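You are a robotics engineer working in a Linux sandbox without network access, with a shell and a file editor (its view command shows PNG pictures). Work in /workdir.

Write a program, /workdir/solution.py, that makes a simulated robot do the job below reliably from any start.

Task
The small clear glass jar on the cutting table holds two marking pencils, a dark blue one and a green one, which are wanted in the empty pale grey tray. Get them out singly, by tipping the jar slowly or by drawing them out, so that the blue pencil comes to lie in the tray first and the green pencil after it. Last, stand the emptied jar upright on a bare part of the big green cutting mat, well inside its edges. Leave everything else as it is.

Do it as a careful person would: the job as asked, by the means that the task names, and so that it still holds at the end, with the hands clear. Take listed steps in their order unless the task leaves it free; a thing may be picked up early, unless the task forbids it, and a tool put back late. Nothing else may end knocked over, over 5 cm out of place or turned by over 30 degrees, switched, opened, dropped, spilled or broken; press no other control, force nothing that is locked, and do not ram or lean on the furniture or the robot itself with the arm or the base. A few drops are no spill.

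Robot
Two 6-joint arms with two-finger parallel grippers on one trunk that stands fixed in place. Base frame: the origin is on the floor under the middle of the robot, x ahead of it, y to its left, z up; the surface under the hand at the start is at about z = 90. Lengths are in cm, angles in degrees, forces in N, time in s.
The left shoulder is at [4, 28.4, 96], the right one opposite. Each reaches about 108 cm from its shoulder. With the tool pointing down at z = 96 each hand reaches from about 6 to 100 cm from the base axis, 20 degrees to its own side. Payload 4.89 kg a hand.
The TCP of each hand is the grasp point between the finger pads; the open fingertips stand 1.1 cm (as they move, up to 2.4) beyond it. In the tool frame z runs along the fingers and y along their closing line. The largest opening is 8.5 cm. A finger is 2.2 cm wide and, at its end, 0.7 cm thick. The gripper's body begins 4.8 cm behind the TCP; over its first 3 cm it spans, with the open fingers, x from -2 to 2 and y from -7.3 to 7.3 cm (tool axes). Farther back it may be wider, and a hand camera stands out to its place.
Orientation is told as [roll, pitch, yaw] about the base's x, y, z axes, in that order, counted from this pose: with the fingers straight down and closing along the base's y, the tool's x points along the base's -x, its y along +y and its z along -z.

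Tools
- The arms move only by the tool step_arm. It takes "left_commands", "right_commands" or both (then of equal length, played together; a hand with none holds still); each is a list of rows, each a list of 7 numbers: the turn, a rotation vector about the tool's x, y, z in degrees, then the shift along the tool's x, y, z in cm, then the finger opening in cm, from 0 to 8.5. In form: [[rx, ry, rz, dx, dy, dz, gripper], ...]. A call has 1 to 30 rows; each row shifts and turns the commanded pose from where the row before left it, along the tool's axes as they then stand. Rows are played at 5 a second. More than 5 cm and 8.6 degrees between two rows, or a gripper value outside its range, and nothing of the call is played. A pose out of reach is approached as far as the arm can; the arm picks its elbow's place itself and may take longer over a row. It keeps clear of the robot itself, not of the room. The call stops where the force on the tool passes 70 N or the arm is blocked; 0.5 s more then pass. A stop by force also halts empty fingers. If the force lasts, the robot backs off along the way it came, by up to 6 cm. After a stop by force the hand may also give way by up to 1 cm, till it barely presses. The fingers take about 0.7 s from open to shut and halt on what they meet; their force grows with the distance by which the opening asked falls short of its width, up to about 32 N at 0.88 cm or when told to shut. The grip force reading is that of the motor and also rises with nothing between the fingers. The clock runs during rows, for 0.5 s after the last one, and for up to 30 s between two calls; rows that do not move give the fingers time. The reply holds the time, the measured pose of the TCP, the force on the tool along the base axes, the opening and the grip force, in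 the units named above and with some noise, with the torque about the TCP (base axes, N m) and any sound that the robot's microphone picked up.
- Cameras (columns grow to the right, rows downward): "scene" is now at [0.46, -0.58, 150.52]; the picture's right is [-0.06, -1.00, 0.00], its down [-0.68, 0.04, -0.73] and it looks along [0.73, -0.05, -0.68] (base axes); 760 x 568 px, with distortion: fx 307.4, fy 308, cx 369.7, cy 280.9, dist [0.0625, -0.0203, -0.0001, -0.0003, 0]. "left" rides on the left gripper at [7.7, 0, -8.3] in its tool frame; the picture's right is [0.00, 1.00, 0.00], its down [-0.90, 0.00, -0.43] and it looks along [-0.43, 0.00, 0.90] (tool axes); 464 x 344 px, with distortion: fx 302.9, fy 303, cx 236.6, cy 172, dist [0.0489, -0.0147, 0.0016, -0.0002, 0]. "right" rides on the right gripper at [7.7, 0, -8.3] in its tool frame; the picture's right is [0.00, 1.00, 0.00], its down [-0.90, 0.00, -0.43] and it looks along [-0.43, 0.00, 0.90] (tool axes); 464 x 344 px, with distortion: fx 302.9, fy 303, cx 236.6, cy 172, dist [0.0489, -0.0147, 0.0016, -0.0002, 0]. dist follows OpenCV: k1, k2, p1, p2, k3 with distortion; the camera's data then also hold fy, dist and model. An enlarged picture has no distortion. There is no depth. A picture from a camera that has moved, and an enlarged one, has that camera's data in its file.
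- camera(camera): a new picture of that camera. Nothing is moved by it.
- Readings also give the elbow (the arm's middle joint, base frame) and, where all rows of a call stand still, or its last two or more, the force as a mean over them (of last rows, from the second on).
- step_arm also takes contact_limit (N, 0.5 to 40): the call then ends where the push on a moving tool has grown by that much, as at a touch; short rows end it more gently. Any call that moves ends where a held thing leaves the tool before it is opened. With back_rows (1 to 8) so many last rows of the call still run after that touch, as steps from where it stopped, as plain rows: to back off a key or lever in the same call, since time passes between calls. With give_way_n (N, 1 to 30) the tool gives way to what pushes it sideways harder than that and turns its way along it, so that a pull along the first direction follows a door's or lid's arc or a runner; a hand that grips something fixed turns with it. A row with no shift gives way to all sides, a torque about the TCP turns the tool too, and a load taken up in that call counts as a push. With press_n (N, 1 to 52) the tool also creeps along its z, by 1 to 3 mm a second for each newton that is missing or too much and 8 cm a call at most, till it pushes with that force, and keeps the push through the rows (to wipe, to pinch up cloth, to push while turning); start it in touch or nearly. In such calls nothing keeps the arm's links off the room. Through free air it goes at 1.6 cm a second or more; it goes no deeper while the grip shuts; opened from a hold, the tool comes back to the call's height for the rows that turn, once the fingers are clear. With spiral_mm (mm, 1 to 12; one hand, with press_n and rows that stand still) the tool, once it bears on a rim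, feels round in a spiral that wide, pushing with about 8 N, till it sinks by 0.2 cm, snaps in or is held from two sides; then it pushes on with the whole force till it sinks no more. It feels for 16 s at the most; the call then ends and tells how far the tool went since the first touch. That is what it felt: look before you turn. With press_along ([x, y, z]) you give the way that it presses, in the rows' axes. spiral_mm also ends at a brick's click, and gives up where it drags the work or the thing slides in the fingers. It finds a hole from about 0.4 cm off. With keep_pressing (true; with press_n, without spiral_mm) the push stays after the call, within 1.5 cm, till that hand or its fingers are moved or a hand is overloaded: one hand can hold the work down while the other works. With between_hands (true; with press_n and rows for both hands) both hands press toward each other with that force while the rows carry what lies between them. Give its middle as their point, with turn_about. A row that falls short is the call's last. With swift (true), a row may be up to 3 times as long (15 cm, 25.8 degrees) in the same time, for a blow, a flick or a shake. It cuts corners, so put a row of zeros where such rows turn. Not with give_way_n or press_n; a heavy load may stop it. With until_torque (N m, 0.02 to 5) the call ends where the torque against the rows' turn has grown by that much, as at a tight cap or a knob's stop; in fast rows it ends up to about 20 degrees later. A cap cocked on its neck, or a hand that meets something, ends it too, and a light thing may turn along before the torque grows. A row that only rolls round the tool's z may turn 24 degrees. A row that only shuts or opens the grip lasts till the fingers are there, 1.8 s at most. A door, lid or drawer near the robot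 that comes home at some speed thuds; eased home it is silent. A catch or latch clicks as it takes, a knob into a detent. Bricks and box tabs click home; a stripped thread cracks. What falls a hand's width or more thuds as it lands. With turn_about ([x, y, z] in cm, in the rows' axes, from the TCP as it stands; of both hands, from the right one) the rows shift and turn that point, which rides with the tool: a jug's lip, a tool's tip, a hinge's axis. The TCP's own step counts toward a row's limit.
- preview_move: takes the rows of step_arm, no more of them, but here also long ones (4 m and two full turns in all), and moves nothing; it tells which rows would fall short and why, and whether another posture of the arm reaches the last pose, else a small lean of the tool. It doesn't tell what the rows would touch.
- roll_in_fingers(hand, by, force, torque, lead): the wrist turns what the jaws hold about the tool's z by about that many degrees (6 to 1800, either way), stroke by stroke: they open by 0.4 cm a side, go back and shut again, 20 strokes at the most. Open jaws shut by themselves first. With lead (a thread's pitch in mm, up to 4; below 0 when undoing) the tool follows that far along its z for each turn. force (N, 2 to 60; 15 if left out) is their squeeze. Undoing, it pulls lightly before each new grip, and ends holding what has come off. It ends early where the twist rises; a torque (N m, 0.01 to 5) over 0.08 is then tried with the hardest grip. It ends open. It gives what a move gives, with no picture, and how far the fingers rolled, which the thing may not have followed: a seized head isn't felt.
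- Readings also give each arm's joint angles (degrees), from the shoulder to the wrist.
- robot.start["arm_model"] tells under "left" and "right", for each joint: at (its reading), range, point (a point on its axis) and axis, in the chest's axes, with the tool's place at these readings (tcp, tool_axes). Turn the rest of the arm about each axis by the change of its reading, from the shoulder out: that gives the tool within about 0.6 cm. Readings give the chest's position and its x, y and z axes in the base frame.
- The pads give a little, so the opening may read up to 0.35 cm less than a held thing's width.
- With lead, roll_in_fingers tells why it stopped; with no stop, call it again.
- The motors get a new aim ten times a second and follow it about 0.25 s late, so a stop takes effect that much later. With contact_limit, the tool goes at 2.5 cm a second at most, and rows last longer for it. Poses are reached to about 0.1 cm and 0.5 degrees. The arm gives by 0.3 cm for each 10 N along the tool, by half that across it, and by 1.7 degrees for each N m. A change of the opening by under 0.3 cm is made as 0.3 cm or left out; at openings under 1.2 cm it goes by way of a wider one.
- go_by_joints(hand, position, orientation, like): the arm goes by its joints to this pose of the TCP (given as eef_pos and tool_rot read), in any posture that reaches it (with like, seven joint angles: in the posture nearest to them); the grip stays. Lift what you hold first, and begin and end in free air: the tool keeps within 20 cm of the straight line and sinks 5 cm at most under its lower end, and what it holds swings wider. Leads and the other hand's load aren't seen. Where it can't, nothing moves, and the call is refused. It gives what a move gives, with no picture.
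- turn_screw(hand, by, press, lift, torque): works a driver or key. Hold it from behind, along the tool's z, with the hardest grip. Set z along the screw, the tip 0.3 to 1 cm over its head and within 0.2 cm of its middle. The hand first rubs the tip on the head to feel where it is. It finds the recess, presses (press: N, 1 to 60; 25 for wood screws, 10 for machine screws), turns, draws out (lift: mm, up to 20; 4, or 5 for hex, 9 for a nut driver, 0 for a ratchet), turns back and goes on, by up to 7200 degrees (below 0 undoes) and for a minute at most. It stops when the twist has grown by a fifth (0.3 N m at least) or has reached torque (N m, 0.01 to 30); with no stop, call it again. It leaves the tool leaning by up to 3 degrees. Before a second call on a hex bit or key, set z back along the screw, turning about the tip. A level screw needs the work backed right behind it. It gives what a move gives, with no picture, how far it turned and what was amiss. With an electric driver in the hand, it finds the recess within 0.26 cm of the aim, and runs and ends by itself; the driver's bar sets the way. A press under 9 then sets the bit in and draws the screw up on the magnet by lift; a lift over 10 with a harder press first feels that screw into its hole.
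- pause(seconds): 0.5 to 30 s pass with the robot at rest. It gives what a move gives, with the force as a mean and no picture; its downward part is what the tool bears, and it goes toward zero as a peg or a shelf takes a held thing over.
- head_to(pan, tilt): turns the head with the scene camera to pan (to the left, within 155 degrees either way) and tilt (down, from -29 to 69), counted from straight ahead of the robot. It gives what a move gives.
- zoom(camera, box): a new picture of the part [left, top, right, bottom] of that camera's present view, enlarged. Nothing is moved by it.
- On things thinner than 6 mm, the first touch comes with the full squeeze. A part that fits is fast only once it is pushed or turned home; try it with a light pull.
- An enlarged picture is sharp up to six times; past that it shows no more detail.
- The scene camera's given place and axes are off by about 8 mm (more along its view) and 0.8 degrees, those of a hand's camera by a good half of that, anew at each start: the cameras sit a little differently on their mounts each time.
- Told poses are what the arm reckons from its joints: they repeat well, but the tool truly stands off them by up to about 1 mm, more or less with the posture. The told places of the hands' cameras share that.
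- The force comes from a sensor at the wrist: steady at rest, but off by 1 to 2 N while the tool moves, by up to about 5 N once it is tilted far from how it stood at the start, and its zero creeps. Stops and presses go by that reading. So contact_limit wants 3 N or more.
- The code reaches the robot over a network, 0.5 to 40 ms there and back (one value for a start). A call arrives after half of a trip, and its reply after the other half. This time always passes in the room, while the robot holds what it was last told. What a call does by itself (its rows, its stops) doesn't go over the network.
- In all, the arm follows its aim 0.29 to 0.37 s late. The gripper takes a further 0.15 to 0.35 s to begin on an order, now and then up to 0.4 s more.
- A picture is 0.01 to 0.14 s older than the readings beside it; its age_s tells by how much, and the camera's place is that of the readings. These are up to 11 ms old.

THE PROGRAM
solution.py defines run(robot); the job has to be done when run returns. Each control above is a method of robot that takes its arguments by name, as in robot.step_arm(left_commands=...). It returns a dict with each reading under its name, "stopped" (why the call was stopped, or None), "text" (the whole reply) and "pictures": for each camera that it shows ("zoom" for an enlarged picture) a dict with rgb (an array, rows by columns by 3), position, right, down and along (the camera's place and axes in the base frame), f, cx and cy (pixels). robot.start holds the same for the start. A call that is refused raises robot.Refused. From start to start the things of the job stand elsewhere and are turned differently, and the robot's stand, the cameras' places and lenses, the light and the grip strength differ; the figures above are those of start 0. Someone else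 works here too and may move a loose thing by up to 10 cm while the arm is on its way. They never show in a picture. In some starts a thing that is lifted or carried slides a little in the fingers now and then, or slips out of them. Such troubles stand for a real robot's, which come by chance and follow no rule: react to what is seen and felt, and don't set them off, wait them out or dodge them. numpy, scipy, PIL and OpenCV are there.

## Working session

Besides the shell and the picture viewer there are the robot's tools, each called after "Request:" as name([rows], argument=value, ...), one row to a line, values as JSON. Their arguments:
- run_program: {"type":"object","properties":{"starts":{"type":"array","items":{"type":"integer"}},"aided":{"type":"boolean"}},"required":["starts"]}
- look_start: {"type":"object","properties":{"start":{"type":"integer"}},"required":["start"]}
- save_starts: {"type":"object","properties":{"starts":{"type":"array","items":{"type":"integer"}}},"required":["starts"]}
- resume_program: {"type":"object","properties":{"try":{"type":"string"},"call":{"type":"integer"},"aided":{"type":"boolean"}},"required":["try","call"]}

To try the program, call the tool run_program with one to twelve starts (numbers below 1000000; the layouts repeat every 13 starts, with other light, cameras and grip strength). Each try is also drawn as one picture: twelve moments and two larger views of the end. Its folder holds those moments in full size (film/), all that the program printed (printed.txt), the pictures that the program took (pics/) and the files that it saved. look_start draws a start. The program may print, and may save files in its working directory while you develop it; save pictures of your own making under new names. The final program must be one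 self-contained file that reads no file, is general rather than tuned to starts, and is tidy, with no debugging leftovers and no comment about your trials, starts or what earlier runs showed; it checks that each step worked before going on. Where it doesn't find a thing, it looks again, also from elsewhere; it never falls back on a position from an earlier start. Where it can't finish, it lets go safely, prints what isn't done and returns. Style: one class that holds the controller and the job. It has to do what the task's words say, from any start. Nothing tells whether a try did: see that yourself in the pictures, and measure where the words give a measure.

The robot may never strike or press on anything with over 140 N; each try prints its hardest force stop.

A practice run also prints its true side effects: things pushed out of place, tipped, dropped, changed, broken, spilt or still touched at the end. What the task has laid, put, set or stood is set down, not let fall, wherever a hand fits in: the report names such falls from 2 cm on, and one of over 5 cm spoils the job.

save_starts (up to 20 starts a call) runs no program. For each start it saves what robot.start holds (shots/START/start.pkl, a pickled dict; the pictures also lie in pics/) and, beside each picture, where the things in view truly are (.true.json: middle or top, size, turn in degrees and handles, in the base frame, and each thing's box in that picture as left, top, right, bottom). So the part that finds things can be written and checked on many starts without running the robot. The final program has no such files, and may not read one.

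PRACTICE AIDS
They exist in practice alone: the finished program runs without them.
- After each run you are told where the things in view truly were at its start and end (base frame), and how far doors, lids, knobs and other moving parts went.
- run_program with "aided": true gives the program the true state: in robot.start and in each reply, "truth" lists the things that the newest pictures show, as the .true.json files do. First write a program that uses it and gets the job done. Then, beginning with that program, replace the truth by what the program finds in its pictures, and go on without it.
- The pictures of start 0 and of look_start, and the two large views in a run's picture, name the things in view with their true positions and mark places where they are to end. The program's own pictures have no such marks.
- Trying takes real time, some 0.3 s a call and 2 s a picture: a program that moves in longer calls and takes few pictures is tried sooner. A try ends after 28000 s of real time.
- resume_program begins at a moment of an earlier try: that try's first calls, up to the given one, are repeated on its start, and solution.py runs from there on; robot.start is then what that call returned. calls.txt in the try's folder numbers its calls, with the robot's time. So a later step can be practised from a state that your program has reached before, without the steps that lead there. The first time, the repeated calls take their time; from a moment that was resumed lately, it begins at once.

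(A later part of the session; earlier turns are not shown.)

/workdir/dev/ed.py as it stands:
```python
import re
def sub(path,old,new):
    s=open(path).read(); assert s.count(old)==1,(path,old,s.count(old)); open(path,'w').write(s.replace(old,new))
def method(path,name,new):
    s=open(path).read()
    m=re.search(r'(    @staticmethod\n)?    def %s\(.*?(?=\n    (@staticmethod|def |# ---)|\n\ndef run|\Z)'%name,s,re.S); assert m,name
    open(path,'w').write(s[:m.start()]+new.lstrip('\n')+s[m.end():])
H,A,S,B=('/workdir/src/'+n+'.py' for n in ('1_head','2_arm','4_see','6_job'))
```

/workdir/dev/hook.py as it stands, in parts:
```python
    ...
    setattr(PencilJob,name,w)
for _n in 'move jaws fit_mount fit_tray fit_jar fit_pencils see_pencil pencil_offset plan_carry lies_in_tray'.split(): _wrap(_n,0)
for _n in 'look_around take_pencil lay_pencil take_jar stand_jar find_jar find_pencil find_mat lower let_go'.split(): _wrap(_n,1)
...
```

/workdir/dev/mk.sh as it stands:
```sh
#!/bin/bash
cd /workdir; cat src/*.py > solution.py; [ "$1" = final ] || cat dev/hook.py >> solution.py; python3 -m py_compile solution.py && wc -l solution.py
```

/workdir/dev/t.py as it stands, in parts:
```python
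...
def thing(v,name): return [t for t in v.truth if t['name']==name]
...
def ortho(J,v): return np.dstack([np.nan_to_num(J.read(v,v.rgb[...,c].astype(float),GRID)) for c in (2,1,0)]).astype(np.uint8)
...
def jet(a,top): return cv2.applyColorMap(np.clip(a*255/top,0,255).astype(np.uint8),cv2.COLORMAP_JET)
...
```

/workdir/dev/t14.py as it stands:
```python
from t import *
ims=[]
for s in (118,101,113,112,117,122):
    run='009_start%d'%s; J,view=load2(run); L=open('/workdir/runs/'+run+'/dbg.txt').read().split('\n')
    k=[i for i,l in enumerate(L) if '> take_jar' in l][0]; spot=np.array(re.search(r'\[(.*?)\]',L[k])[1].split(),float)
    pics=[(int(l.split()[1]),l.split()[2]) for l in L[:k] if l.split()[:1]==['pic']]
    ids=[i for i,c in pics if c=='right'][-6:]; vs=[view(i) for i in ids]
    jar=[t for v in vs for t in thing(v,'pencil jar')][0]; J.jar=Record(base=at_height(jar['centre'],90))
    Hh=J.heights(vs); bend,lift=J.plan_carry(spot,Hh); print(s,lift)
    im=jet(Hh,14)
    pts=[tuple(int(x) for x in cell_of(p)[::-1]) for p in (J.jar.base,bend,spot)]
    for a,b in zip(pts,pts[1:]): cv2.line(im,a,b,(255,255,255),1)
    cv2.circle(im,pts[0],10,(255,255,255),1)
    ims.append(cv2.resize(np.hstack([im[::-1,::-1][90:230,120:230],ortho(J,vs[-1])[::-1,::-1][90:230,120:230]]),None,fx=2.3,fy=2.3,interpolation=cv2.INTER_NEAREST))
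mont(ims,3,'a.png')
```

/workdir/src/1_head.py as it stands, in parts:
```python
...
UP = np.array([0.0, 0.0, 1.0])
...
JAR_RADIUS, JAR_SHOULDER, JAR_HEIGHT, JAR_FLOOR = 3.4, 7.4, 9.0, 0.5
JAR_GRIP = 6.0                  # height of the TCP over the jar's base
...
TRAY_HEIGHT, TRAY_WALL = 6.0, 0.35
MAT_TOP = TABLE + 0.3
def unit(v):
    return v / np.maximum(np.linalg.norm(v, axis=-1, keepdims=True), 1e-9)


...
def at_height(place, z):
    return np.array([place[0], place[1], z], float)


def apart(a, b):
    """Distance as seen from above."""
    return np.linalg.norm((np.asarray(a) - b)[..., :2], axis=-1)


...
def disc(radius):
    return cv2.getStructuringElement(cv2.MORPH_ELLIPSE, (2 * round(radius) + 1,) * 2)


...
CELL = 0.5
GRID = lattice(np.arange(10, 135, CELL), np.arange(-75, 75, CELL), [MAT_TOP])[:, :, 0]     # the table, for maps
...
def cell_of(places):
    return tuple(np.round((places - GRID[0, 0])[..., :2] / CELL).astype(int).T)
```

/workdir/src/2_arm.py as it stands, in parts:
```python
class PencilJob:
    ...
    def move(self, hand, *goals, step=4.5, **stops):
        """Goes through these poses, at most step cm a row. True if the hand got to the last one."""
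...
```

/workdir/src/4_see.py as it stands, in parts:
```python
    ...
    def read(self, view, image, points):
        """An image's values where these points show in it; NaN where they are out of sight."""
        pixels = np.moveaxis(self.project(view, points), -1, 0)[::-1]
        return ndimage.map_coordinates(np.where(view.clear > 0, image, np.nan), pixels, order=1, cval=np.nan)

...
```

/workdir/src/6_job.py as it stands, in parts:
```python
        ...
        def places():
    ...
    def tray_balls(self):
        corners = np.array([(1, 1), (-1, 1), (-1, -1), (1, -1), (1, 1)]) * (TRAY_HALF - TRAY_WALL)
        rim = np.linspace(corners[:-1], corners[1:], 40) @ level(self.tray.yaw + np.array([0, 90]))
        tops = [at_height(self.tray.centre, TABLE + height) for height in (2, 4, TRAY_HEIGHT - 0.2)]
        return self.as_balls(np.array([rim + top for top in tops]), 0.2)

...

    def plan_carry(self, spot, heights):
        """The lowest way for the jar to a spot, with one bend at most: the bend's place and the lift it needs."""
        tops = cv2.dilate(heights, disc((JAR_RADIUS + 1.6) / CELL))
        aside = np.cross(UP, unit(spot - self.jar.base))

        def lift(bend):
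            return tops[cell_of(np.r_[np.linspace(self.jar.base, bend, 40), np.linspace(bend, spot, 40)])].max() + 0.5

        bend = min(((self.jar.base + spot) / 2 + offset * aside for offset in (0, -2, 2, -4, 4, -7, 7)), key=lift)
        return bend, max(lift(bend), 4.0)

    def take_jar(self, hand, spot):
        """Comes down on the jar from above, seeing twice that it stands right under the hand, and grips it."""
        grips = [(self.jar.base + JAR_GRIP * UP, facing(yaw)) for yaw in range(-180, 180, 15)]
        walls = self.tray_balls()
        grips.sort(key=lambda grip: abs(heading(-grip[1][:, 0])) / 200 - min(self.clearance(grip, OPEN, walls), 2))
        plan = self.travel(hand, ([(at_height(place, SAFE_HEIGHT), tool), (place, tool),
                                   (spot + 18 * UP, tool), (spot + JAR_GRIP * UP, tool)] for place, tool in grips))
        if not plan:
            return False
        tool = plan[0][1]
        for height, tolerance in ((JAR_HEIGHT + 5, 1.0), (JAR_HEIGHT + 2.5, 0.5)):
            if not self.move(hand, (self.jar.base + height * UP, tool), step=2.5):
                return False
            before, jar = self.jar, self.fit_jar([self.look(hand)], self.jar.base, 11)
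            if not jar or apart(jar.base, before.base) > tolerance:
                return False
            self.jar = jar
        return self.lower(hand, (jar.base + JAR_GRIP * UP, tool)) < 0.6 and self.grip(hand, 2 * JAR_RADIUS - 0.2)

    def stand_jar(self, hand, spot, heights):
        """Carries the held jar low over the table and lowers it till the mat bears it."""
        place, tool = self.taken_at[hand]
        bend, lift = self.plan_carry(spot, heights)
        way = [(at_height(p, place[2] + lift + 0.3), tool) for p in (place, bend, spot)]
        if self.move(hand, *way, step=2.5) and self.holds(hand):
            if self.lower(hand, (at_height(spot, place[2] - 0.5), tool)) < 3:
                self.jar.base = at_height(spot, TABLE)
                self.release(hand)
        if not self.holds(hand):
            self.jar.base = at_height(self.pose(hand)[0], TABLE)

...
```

View /workdir/dev/a.png

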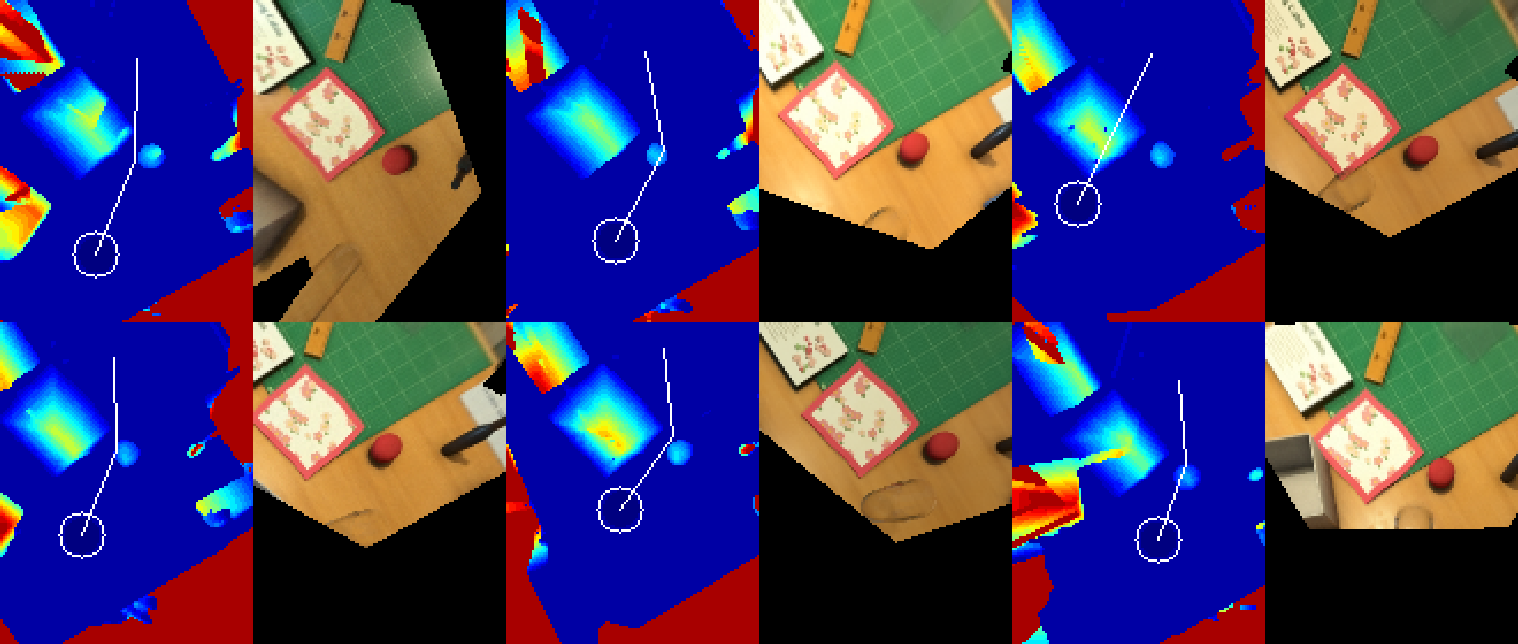

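```bash
cd /workdir/dev; export OMP_NUM_THREADS=1 OPENBLAS_NUM_THREADS=1; cat > e24.py <<'EOF'
from ed import *
method(S,'heights','''
    def flat_cells(self, views):
        """The cells round which the views agree on the colours, so that nothing stands up there."""
        tints = np.array([[self.read(v, tint, GRID) for tint in (v.red - v.green, v.green - v.blue)] for v in views])
        differ = (np.fmax.reduce(tints) - np.fmin.reduce(tints)).sum(axis=0) > 0.45
        doubtful = cv2.morphologyEx(differ.astype(np.uint8), cv2.MORPH_OPEN, disc(1 / CELL))
        doubtful[(~np.isnan(tints[:, 0])).sum(axis=0) < 2] = 1
        return cv2.dilate(doubtful, disc(4 / CELL)) == 0

    def heights(self, views):
        """For each cell that isn't flat, the least height at which some view shows bare wood or mat behind it."""
        grounds = []
        for view in views:
            warm, yellow = view.red - view.green, view.green - view.blue
            wood, mat = (warm > 0.15) & (warm < 0.65) & (yellow > 0.4), (warm < -0.3) & (yellow > 0.25)
            grounds.append(cv2.erode(((wood | mat) & (view.green > 3.9)).astype(np.float32), disc(1)))
        heights = np.zeros(GRID.shape[:2])
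        taken = ~self.flat_cells(views) & (apart(GRID, self.jar.base) > JAR_RADIUS + 1)
        for height in np.arange(0.5, 14, 0.5):
            heights[taken] = height
            points = GRID[taken] + height * UP
            taken[taken] = ~np.any([self.read(v, ground, points) > 0.9 for v, ground in zip(views, grounds)], axis=0)
        return ndimage.median_filter(heights, 3)
''')
sub('t14.py',"ortho(J,vs[-1])[::-1,::-1][90:230,120:230]","jet(D,1.5)[::-1,::-1][90:230,120:230]")
sub('t14.py',"    im=jet(Hh,14)","    im=jet(Hh,14); tints = np.array([[J.read(v, tint, GRID) for tint in (v.red - v.green, v.green - v.blue)] for v in vs]); D=np.nan_to_num((np.fmax.reduce(tints) - np.fmin.reduce(tints)).sum(axis=0))")
EOF
python3 e24.py; timeout 500 python3 t14.py
```

```text
118 6.5
101 5.0
113 5.5
112 5.0
117 6.0
122 4.0
```

View /workdir/dev/a.png

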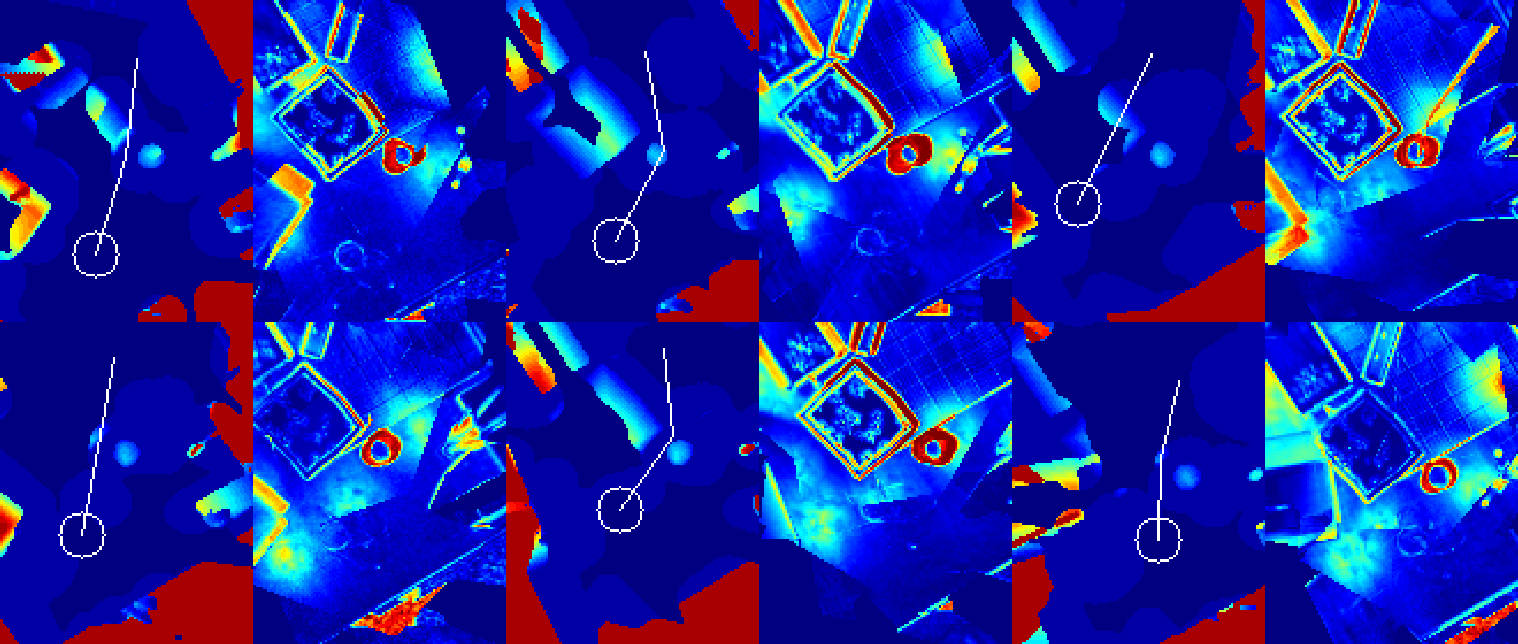

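```bash
cd /workdir/dev; export OMP_NUM_THREADS=1 OPENBLAS_NUM_THREADS=1; cat > e25.py <<'EOF'
from ed import *
s=open(S).read(); s=s[:s.index('    def flat_cells')]+'''    def flat_ground(self, views):
        """For each view, the cells where it shows bare wood or mat, or a pattern on which all the views agree."""
        warm, yellow, light = np.array([[self.read(v, image, GRID) for v in views] for image in (0, 0, 0)])
'''
s=s[:s.index('    def flat_ground')]+'''    def flat_ground(self, views):
        """For each view, the cells where it shows bare wood or mat, or a pattern on which all the views agree."""
        red, green, blue = np.stack([[self.read(v, plane, GRID) for plane in (v.red, v.green, v.blue)]
                                     for v in views], axis=1)
        warm, yellow, seen = red - green, green - blue, ~np.isnan(green)
        wood, mat = (warm > 0.15) & (warm < 0.65) & (yellow > 0.4), (warm < -0.3) & (yellow > 0.25)
        differ = sum(np.fmax.reduce(tint) - np.fmin.reduce(tint) for tint in (warm, yellow)) > 0.5
        doubtful = ndimage.binary_opening(differ, np.ones((4, 4))) | (seen.sum(axis=0) < 3)
        flat = ~ndimage.binary_dilation(doubtful, disc(3 / CELL))
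        return (wood | mat) & (green > 3.9) | flat & seen

    def heights(self, views):
        """For each cell, the least height at which some view shows flat ground behind it."""
        heights, taken = np.zeros(GRID.shape[:2]), apart(GRID, self.jar.base) > JAR_RADIUS + 1
        grounds = [ndimage.binary_erosion(ground) for ground in self.flat_ground(views)]
        for height in np.arange(0.5, 14, 0.5):
            heights[taken] = height
            for view, ground in zip(views, grounds):
                stretch = (view.place[2] - MAT_TOP) / (view.place[2] - MAT_TOP - height)
                behind = view.place + (GRID[taken] - view.place) * stretch
                taken[taken] = ~ndimage.map_coordinates(ground, cell_of(behind), order=0)
        return ndimage.median_filter(heights, 3)
'''
open(S,'w').write(s)
EOF
python3 e25.py; timeout 500 python3 t14.py
```

```text
118 4.5
101 5.0
113 4.0
112 4.0
117 4.5
122 4.0
```

View /workdir/dev/a.png

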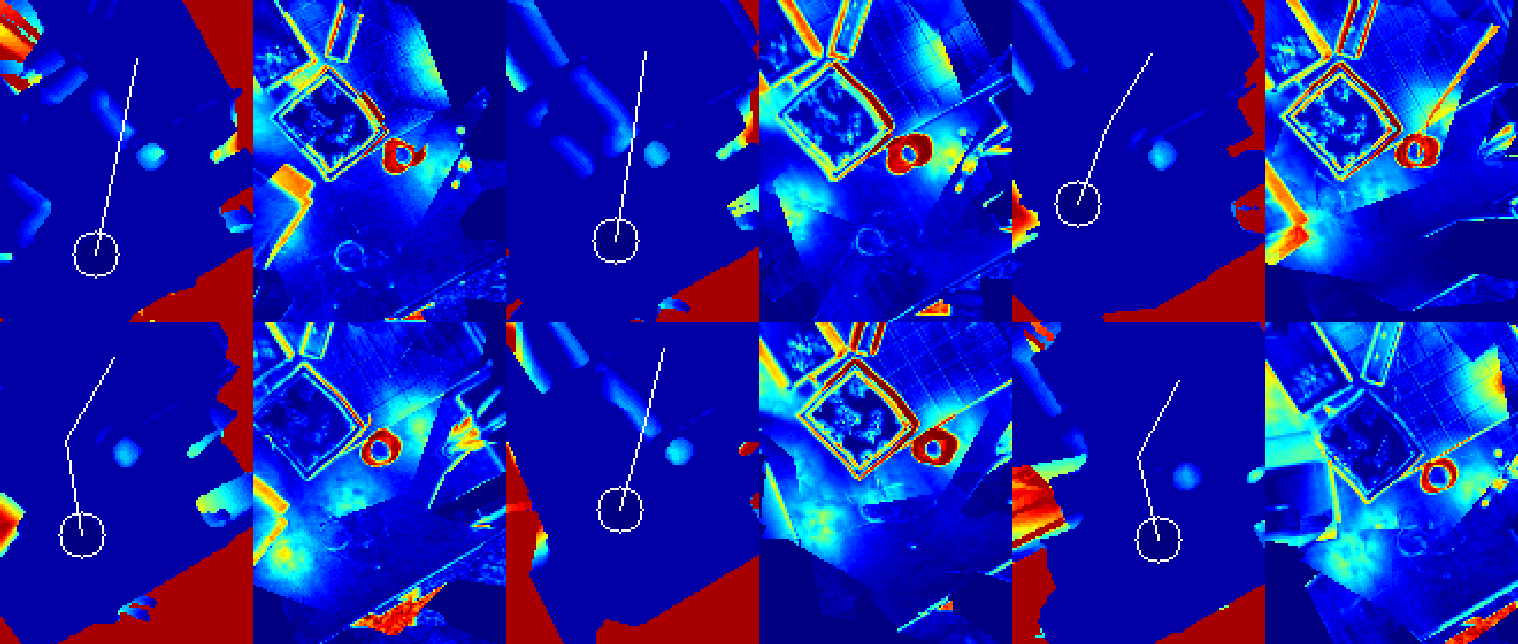

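```bash
cd /workdir/dev; export OMP_NUM_THREADS=1 OPENBLAS_NUM_THREADS=1; cat > e26.py <<'EOF'
from ed import *
method(B,'plan_carry','''
    def plan_carry(self, spot, heights):
        """The lowest way for the jar to a spot, with one bend at most: the bend's place and the lift it needs."""
        heights[cell_of(self.tray_balls())] = TRAY_HEIGHT + 1
        tops = cv2.dilate(heights, disc((JAR_RADIUS + 1.6) / CELL))
        aside = np.cross(UP, unit(spot - self.jar.base))

        def passed(bend):
            return tops[cell_of(np.r_[np.linspace(self.jar.base, bend, 40), np.linspace(bend, spot, 40)])]

        bends = [(self.jar.base + spot) / 2 + offset * aside for offset in (0, -2, 2, -4, 4, -7, 7, -10, 10)]
        bend = min(bends, key=lambda bend: passed(bend).max() + passed(bend).mean())
        return bend, max(passed(bend).max() + 0.7, 4.0)
''')
sub(B,"way = [(at_height(p, place[2] + lift + 0.3), tool) for p in (place, bend, spot)]\n        if self.move(hand, *way, step=2.5)","way = [(at_height(point, place[2] + lift), tool) for point in (place, bend, spot)]\n        if self.move(hand, *way, step=2)")
sub(B,"(spot + 18 * UP, tool), (spot + JAR_GRIP * UP, tool)]","(spot + 15 * UP, tool), (spot + JAR_GRIP * UP, tool)]")
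sub('hook.py',' lies_in_tray','')
EOF
python3 e26.py; grep -n "def cell_of" -A2 ../src/1_head.py
```

```text
114:def cell_of(places):
115-    return tuple(np.round((places - GRID[0, 0])[..., :2] / CELL).astype(int).T)
116-
```

```bash
cd /workdir/dev; python3 - <<'EOF'
from ed import *
sub(H,"    return tuple(np.round((places - GRID[0, 0])[..., :2] / CELL).astype(int).T)","    cells = np.round((places[..., :2] - GRID[0, 0, :2]) / CELL).astype(int)\n    return tuple(cells.clip(0, np.array(GRID.shape[:2]) - 1).T)")
sub(S,"~ndimage.map_coordinates(ground, cell_of(behind), order=0)","~ground[cell_of(behind)]")
EOF
export OMP_NUM_THREADS=1 OPENBLAS_NUM_THREADS=1; timeout 300 python3 t14.py; ./mk.sh
```

```text
1026 solution.pyTraceback (most recent call last):
  File "/workdir/dev/t14.py", line 9, in <module>
    Hh=J.heights(vs); bend,lift=J.plan_carry(spot,Hh); print(s,lift)
                                ~~~~~~~~~~~~^^^^^^^^^
  File "<string>", line 887, in plan_carry
  File "<string>", line 771, in tray_balls
AttributeError: 'NoneType' object has no attribute 'yaw'
```

```bash
cd /workdir/dev; python3 - <<'EOF'
from ed import *
sub('t14.py',"    Hh=J.heights","    T=thing(view(0),'tea tray')[0]; J.tray=Record(centre=at_height(T['centre'],90.35),yaw=T['yaw'])\n    Hh=J.heights")
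EOF
export OMP_NUM_THREADS=1 OPENBLAS_NUM_THREADS=1; timeout 300 python3 t14.py
```

```text
118 4.2
101 4.7
113 4.0
112 4.0
117 4.7
122 4.0
```

Request:
run_program(starts=[123,124,125,126,127,128,129,130,131,132,133,134], aided=true)

```text
start 123: the program ran to its end; ended at 306 s after 192 calls; force stops 0; side effects: none; picture: runs/010_start123/film.png
truly, at the start (base frame, cm): marking pencil middle [41.5, -12.7, 97.5], turned -80.0 degrees; tea tray middle [47.1, 12.2, 93.0], turned 14.0 degrees; marking pencil middle [39.7, -9.7, 97.5], turned 70.0 degrees; pencil jar middle [40.6, -11.2, 94.5], turned -180.0 degrees; craft mat top [89.9, -13.1, 90.3], turned -150.0 degrees; seam glue bottle middle [56.7, -37.6, 94.4], turned -150.0 degrees; sponge middle [45.1, -44.5, 91.6]; pincushion middle [56.2, -22.9, 91.6], turned -150.0 degrees; card template middle [62.7, -49.8, 90.1], turned -149.0 degrees; quilt block middle [63.0, -7.1, 90.4], its own corners [[64.2, 5.7, 90.2], [50.4, -6.9, 90.2], [61.6, -19.4, 90.5], [75.4, -6.8, 90.6]], 100% lying open
truly, at the end (base frame, cm): marking pencil middle [51.6, 12.3, 90.9], turned -76.0 degrees; tea tray middle [47.1, 12.2, 93.0], turned 14.0 degrees; marking pencil middle [46.5, 12.9, 90.9], turned 105.0 degrees; pencil jar middle [78.1, -20.5, 94.8], turned -180.0 degrees; craft mat top [89.9, -13.1, 90.3], turned -150.0 degrees; sponge middle [45.1, -44.5, 91.6]; seam glue bottle middle [56.7, -37.6, 94.4], turned -150.0 degrees; card template middle [62.7, -49.8, 90.1], turned -149.0 degrees
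t 306.5 pics 51

start 124: the program ran to its end; ended at 297 s after 188 calls; force stops 0; side effects: none; picture: runs/010_start124/film.png
truly, at the start (base frame, cm): marking pencil middle [50.1, -12.5, 97.5], turned -45.0 degrees; tea tray middle [56.2, 22.4, 93.1], turned -77.0 degrees; marking pencil middle [47.1, -11.1, 97.5], turned 105.0 degrees; pencil jar middle [48.6, -11.8, 94.5], turned -145.0 degrees; craft mat top [94.9, -8.1, 90.3], turned -150.0 degrees; pincushion middle [61.2, -17.9, 91.6], turned -150.0 degrees; seam glue bottle middle [61.7, -32.7, 94.4], turned -150.0 degrees; sponge middle [50.1, -39.5, 91.6]; quilt block middle [68.0, -2.2, 90.4], its own corners [[69.2, 10.7, 90.2], [55.4, -1.9, 90.2], [66.6, -14.4, 90.5], [80.4, -1.8, 90.6]], 100% lying open; card template middle [67.7, -44.8, 90.1], turned -149.0 degrees
truly, at the end (base frame, cm): marking pencil middle [56.6, 31.3, 91.0], turned 17.0 degrees; tea tray middle [56.2, 22.4, 93.1], turned -77.0 degrees; marking pencil middle [55.6, 20.6, 91.0], turned -169.0 degrees; pencil jar middle [81.0, -16.0, 94.8], turned -144.0 degrees; craft mat top [94.9, -8.1, 90.3], turned -150.0 degrees; sponge middle [50.1, -39.5, 91.6]
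truly, parts that move: right pedestal top drawer slides from 0 (shut) to 359 (open) mm: 0 at the start, 0 to 0 on the way, 0 at the end
t 296.9 pics 50

start 125: the program ran to its end; ended at 287 s after 187 calls; force stops 0; side effects: none; picture: runs/010_start125/film.png
truly, at the start (base frame, cm): marking pencil middle [45.0, -3.0, 97.5], turned -21.0 degrees; tea tray middle [52.4, 25.4, 93.0], turned -130.0 degrees; marking pencil middle [41.6, -3.0, 97.5], turned 129.0 degrees; pencil jar middle [43.3, -3.0, 94.5], turned -121.0 degrees; craft mat top [94.9, -3.1, 90.3], turned -150.0 degrees; quilt block middle [68.0, 2.9, 90.4], its own corners [[69.2, 15.7, 90.2], [55.4, 3.1, 90.2], [66.6, -9.4, 90.5], [80.4, 3.2, 90.6]], 100% lying open; pincushion middle [61.2, -12.9, 91.6], turned -150.0 degrees; sponge middle [50.1, -34.5, 91.6]; seam glue bottle middle [61.7, -27.6, 94.4], turned -150.0 degrees; pattern booklet middle [85.7, 16.5, 90.9], turned -147.0 degrees
truly, at the end (base frame, cm): marking pencil middle [56.1, 28.3, 90.9], turned -40.0 degrees; tea tray middle [52.4, 25.4, 93.0], turned -130.0 degrees; marking pencil middle [51.9, 26.5, 90.9], turned 140.0 degrees; pencil jar middle [80.5, -11.1, 94.8], turned -121.0 degrees; craft mat top [94.9, -3.1, 90.3], turned -150.0 degrees; sponge middle [50.1, -34.5, 91.6]
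truly, parts that move: right pedestal top drawer slides from 0 (shut) to 359 (open) mm: 0 at the start, 0 to 0 on the way, 0 at the end
t 286.8 pics 50

start 126: the program ran to its end; ended at 291 s after 190 calls; force stops 0; side effects: none; picture: runs/010_start126/film.png
truly, at the start (base frame, cm): marking pencil middle [46.7, -1.0, 97.5], turned -72.0 degrees; tea tray middle [49.7, 22.8, 93.0], turned -144.0 degrees; marking pencil middle [44.5, 1.7, 97.5], turned 78.0 degrees; pencil jar middle [45.6, 0.4, 94.5], turned -172.0 degrees; craft mat top [89.9, -8.1, 90.3], turned -150.0 degrees; pincushion middle [56.2, -17.9, 91.6], turned -150.0 degrees; seam glue bottle middle [56.7, -32.7, 94.4], turned -150.0 degrees; sponge middle [45.1, -39.5, 91.6]; quilt block middle [63.0, -2.2, 90.4], its own corners [[64.2, 10.7, 90.2], [50.4, -1.9, 90.2], [61.6, -14.4, 90.5], [75.4, -1.8, 90.6]], 100% lying open
truly, at the end (base frame, cm): marking pencil middle [53.8, 24.3, 90.9], turned -55.0 degrees; tea tray middle [49.7, 22.8, 93.0], turned -144.0 degrees; marking pencil middle [48.5, 23.0, 90.9], turned 126.0 degrees; pencil jar middle [77.7, -15.5, 94.8], turned -172.0 degrees; craft mat top [89.9, -8.1, 90.3], turned -150.0 degrees; sponge middle [45.1, -39.5, 91.6]; seam glue bottle middle [56.7, -32.7, 94.4], turned -150.0 degrees
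truly, parts that move: right pedestal top drawer slides from 0 (shut) to 359 (open) mm: 0 at the start, 0 to 0 on the way, 0 at the end
t 291.4 pics 51

start 127: the program ran to its end; ended at 321 s after 192 calls; force stops 0; side effects: none; picture: runs/010_start127/film.png
truly, at the start (base frame, cm): marking pencil middle [38.6, -10.5, 97.5], turned -70.0 degrees; tea tray middle [48.1, 25.1, 93.0], turned -166.0 degrees; marking pencil middle [36.4, -7.9, 97.5], turned 80.0 degrees; pencil jar middle [37.5, -9.2, 94.5], turned -170.0 degrees; craft mat top [89.9, -8.1, 90.3], turned -150.0 degrees; seam glue bottle middle [56.7, -32.6, 94.4], turned -150.0 degrees; pincushion middle [56.2, -17.9, 91.6], turned -150.0 degrees; sponge middle [45.1, -39.5, 91.6]; card template middle [62.7, -44.8, 90.1], turned -149.0 degrees; quilt block middle [63.0, -2.1, 90.4], its own corners [[64.2, 10.7, 90.2], [50.4, -1.9, 90.2], [61.6, -14.4, 90.5], [75.4, -1.8, 90.6]], 100% lying open; pattern booklet middle [80.7, 11.5, 90.9], turned -147.0 degrees
truly, at the end (base frame, cm): marking pencil middle [52.7, 25.5, 90.9], turned -76.0 degrees; tea tray middle [48.1, 25.1, 93.0], turned -166.0 degrees; marking pencil middle [45.3, 25.7, 90.9], turned 104.0 degrees; pencil jar middle [77.1, -15.5, 94.8], turned -170.0 degrees; craft mat top [89.9, -8.1, 90.3], turned -150.0 degrees; sponge middle [45.1, -39.5, 91.6]; seam glue bottle middle [56.7, -32.6, 94.4], turned -150.0 degrees
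truly, parts that move: right pedestal top drawer slides from 0 (shut) to 359 (open) mm: 0 at the start, 0 to 0 on the way, 0 at the end
t 320.9 pics 51

start 128: the program ran to its end; ended at 557 s after 349 calls; force stops 0; side effects: none; picture: runs/010_start128/film.png
truly, at the start (base frame, cm): marking pencil middle [41.8, -7.8, 97.5], turned -36.0 degrees; tea tray middle [46.8, 19.1, 93.0], turned 134.0 degrees; marking pencil middle [38.6, -6.8, 97.5], turned 114.0 degrees; pencil jar middle [40.2, -7.3, 94.5], turned -136.0 degrees; craft mat top [89.9, -8.1, 90.3], turned -150.0 degrees; seam glue bottle middle [56.7, -32.6, 94.4], turned -150.0 degrees; pincushion middle [56.2, -17.9, 91.6], turned -150.0 degrees; sponge middle [45.1, -39.5, 91.6]; card template middle [62.7, -44.8, 90.1], turned -149.0 degrees; quilt block middle [63.0, -2.1, 90.4], its own corners [[64.2, 10.7, 90.2], [50.4, -1.9, 90.2], [61.6, -14.4, 90.5], [75.4, -1.8, 90.6]], 100% lying open; pattern booklet middle [80.7, 11.5, 90.9], turned -147.0 degrees
truly, at the end (base frame, cm): marking pencil middle [43.1, 21.7, 90.9], turned 43.0 degrees; tea tray middle [46.8, 19.1, 93.0], turned 134.0 degrees; marking pencil middle [47.8, 19.3, 90.9], turned -136.0 degrees; pencil jar middle [78.5, -16.1, 94.8], turned -154.0 degrees; craft mat top [89.9, -8.1, 90.3], turned -150.0 degrees; acrylic template middle [89.0, -25.4, 90.4], turned -138.0 degrees; craft mat middle [89.9, -8.1, 90.1], turned -150.0 degrees; pincushion middle [56.2, -17.9, 91.6], turned -150.0 degrees; quilt block middle [63.0, -2.1, 90.4], its own corners [[64.2, 10.7, 90.2], [50.4, -1.9, 90.2], [61.6, -14.4, 90.5], [75.4, -1.8, 90.6]], 100% lying open; wooden ruler middle [100.8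, -10.9, 90.6], turned 162.0 degrees; seam glue bottle middle [56.7, -32.6, 94.4], turned -150.0 degrees; pattern booklet middle [80.7, 11.5, 90.9], turned -147.0 degrees; card template middle [62.7, -44.8, 90.1], turned -149.0 degrees
truly, parts that move: right pedestal top drawer slides from 0 (shut) to 359 (open) mm: 0 at the start, 0 to 0 on the way, 0 at the end
Stopped: the jar didn't get onto the mat. Not done: jar onto the mat.
t 557.0 pics 96

start 129: the program ran to its end; ended at 305 s after 190 calls; force stops 0; side effects: none; picture: runs/010_start129/film.png
truly, at the start (base frame, cm): marking pencil middle [43.6, -6.5, 97.5], turned -79.0 degrees; tea tray middle [46.1, 18.3, 93.0], turned -165.0 degrees; marking pencil middle [41.8, -3.6, 97.5], turned 71.0 degrees; pencil jar middle [42.7, -5.0, 94.5], turned -179.0 degrees; craft mat top [89.9, -8.1, 90.3], turned -150.0 degrees; seam glue bottle middle [56.7, -32.7, 94.4], turned -150.0 degrees; pincushion middle [56.2, -17.9, 91.6], turned -150.0 degrees; sponge middle [45.1, -39.5, 91.6]; card template middle [62.7, -44.8, 90.1], turned -149.0 degrees; quilt block middle [63.0, -2.2, 90.4], its own corners [[64.2, 10.7, 90.2], [50.4, -1.9, 90.2], [61.6, -14.4, 90.5], [75.4, -1.8, 90.6]], 100% lying open; pattern booklet middle [80.7, 11.5, 90.9], turned -147.0 degrees
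truly, at the end (base frame, cm): marking pencil middle [50.9, 18.2, 90.9], turned -76.0 degrees; tea tray middle [46.1, 18.3, 93.0], turned -165.0 degrees; marking pencil middle [46.6, 19.4, 90.9], turned 104.0 degrees; pencil jar middle [77.4, -14.5, 94.8], turned -179.0 degrees; craft mat top [89.9, -8.1, 90.3], turned -150.0 degrees; sponge middle [45.1, -39.5, 91.6]; seam glue bottle middle [56.7, -32.7, 94.4], turned -150.0 degrees
truly, parts that move: right pedestal top drawer slides from 0 (shut) to 359 (open) mm: 0 at the start, 0 to 0 on the way, 0 at the end
t 304.8 pics 51

start 130: the program ran to its end; ended at 301 s after 190 calls; force stops 0; side effects: none; picture: runs/010_start130/film.png
truly, at the start (base frame, cm): marking pencil middle [50.7, -11.1, 97.5], turned -50.0 degrees; tea tray middle [54.4, 18.7, 93.0], turned -159.0 degrees; marking pencil middle [47.7, -9.4, 97.5], turned 100.0 degrees; pencil jar middle [49.2, -10.3, 94.5], turned -150.0 degrees; craft mat top [94.9, -13.1, 90.3], turned -150.0 degrees; pincushion middle [61.2, -22.9, 91.6], turned -150.0 degrees; seam glue bottle middle [61.7, -37.7, 94.4], turned -150.0 degrees; sponge middle [50.1, -44.5, 91.6]; quilt block middle [68.0, -7.2, 90.4], its own corners [[69.2, 5.7, 90.2], [55.4, -6.9, 90.2], [66.6, -19.4, 90.5], [80.4, -6.8, 90.6]], 100% lying open; card template middle [67.7, -49.8, 90.1], turned -149.0 degrees
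truly, at the end (base frame, cm): marking pencil middle [58.8, 19.4, 90.9], turned -68.0 degrees; tea tray middle [54.4, 18.7, 93.0], turned -159.0 degrees; marking pencil middle [54.3, 19.6, 90.9], turned 111.0 degrees; pencil jar middle [82.1, -20.4, 94.8], turned -149.0 degrees; craft mat top [94.9, -13.1, 90.3], turned -150.0 degrees; sponge middle [50.1, -44.5, 91.6]; seam glue bottle middle [61.7, -37.7, 94.4], turned -150.0 degrees
t 300.8 pics 51

start 131: the program ran to its end; ended at 401 s after 228 calls; force stops 0; side effects: none; picture: runs/010_start131/film.png
truly, at the start (base frame, cm): marking pencil middle [35.8, -5.2, 97.5], turned 16.0 degrees; tea tray middle [48.9, 21.0, 93.0], turned 55.0 degrees; marking pencil middle [33.0, -7.2, 97.5], turned 166.0 degrees; pencil jar middle [34.4, -6.2, 94.5], turned -84.0 degrees; craft mat top [89.9, -8.1, 90.3], turned -150.0 degrees; seam glue bottle middle [56.7, -32.7, 94.4], turned -150.0 degrees; pincushion middle [56.2, -17.9, 91.6], turned -150.0 degrees; sponge middle [45.1, -39.5, 91.6]; quilt block middle [63.0, -2.2, 90.4], its own corners [[64.2, 10.7, 90.2], [50.4, -1.9, 90.2], [61.6, -14.4, 90.5], [75.4, -1.8, 90.6]], 100% lying open; card template middle [62.7, -44.8, 90.1], turned -149.0 degrees
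truly, at the end (base frame, cm): marking pencil middle [52.3, 23.8, 90.9], turned -36.0 degrees; tea tray middle [48.9, 21.0, 93.0], turned 55.0 degrees; marking pencil middle [47.4, 20.1, 90.9], turned -36.0 degrees; pencil jar middle [77.2, -15.5, 94.8], turned -84.0 degrees; craft mat top [89.9, -8.1, 90.3], turned -150.0 degrees; sponge middle [45.1, -39.5, 91.6]; seam glue bottle middle [56.7, -32.7, 94.4], turned -150.0 degrees
truly, parts that move: right pedestal top drawer slides from 0 (shut) to 359 (open) mm: 0 at the start, 0 to 0 on the way, 0 at the end
t 400.9 pics 60

start 132: the program ran to its end; ended at 308 s after 191 calls; force stops 0; side effects: none; picture: runs/010_start132/film.png
truly, at the start (base frame, cm): marking pencil middle [45.3, -12.9, 97.5], turned 15.0 degrees; tea tray middle [51.4, 23.0, 93.0], turned 95.0 degrees; marking pencil middle [42.5, -14.8, 97.5], turned 165.0 degrees; pencil jar middle [43.9, -13.8, 94.5], turned -85.0 degrees; craft mat top [89.9, -8.1, 90.3], turned -150.0 degrees; pincushion middle [56.2, -17.9, 91.6], turned -150.0 degrees; seam glue bottle middle [56.7, -32.7, 94.4], turned -150.0 degrees; sponge middle [45.1, -39.5, 91.6]; quilt block middle [63.0, -2.2, 90.4], its own corners [[64.2, 10.7, 90.2], [50.4, -1.9, 90.2], [61.6, -14.4, 90.5], [75.4, -1.8, 90.6]], 100% lying open
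truly, at the end (base frame, cm): marking pencil middle [52.1, 27.3, 90.9], turned 5.0 degrees; tea tray middle [51.4, 23.0, 93.0], turned 95.0 degrees; marking pencil middle [50.4, 22.2, 90.9], turned -175.0 degrees; pencil jar middle [77.6, -14.6, 94.8], turned -85.0 degrees; craft mat top [89.9, -8.1, 90.3], turned -150.0 degrees; sponge middle [45.1, -39.5, 91.6]; seam glue bottle middle [56.7, -32.7, 94.4], turned -150.0 degrees
truly, parts that move: right pedestal top drawer slides from 0 (shut) to 359 (open) mm: 0 at the start, 0 to 0 on the way, 0 at the end
t 308.1 pics 51

start 133: the program ran to its end; ended at 329 s after 219 calls; force stops 0; side effects: none; picture: runs/010_start133/film.png
truly, at the start (base frame, cm): marking pencil middle [44.0, -6.1, 97.5], turned -38.0 degrees; tea tray middle [50.6, 27.7, 93.0], turned -132.0 degrees; marking pencil middle [40.8, -5.1, 97.5], turned 112.0 degrees; pencil jar middle [42.4, -5.6, 94.5], turned -138.0 degrees; craft mat top [89.9, -3.1, 90.3], turned -150.0 degrees; seam glue bottle middle [56.7, -27.7, 94.4], turned -150.0 degrees; sponge middle [45.1, -34.5, 91.6]; pincushion middle [56.2, -12.9, 91.6], turned -150.0 degrees; card template middle [62.7, -39.8, 90.1], turned -149.0 degrees; quilt block middle [63.0, 2.8, 90.4], its own corners [[64.2, 15.7, 90.2], [50.4, 3.1, 90.2], [61.6, -9.4, 90.5], [75.4, 3.2, 90.6]], 100% lying open
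truly, at the end (base frame, cm): marking pencil middle [54.3, 30.2, 90.9], turned -41.0 degrees; tea tray middle [50.6, 27.7, 93.0], turned -132.0 degrees; marking pencil middle [49.7, 27.8, 90.9], turned 139.0 degrees; pencil jar middle [76.5, -11.0, 94.8], turned -138.0 degrees; craft mat top [89.9, -3.1, 90.3], turned -150.0 degrees; sponge middle [45.1, -34.5, 91.6]
truly, parts that move: right pedestal top drawer slides from 0 (shut) to 359 (open) mm: 0 at the start, 0 to 0 on the way, 0 at the end
t 328.5 pics 60

start 134: the program ran to its end; ended at 344 s after 220 calls; force stops 0; side effects: none; picture: runs/010_start134/film.png
truly, at the start (base frame, cm): marking pencil middle [45.0, -5.1, 97.5], turned -13.0 degrees; tea tray middle [58.8, 22.7, 93.0], turned -93.0 degrees; marking pencil middle [41.6, -5.5, 97.5], turned 137.0 degrees; pencil jar middle [43.3, -5.3, 94.5], turned -114.0 degrees; craft mat top [89.9, -13.1, 90.3], turned -150.0 degrees; pattern booklet middle [80.7, 6.5, 90.9], turned -147.0 degrees; pincushion middle [56.2, -22.9, 91.6], turned -150.0 degrees; quilt block middle [63.0, -7.1, 90.4], its own corners [[64.2, 5.7, 90.2], [50.4, -6.9, 90.2], [61.6, -19.4, 90.5], [75.4, -6.8, 90.6]], 100% lying open
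truly, at the end (base frame, cm): marking pencil middle [60.3, 26.9, 90.9], turned -3.0 degrees; tea tray middle [58.8, 22.7, 93.0], turned -93.0 degrees; marking pencil middle [58.1, 22.0, 90.9], turned 177.0 degrees; pencil jar middle [77.1, -20.1, 94.8], turned -113.0 degrees; craft mat top [89.9, -13.1, 90.3], turned -150.0 degrees; sponge middle [45.1, -44.5, 91.6]; seam glue bottle middle [56.7, -37.6, 94.4], turned -150.0 degrees; card template middle [62.7, -49.8, 90.1], turned -149.0 degrees
truly, parts that move: right pedestal top drawer slides from 0 (shut) to 359 (open) mm: 0 at the start, 0 to 0 on the way, 0 at the end
t 344.1 pics 60
```

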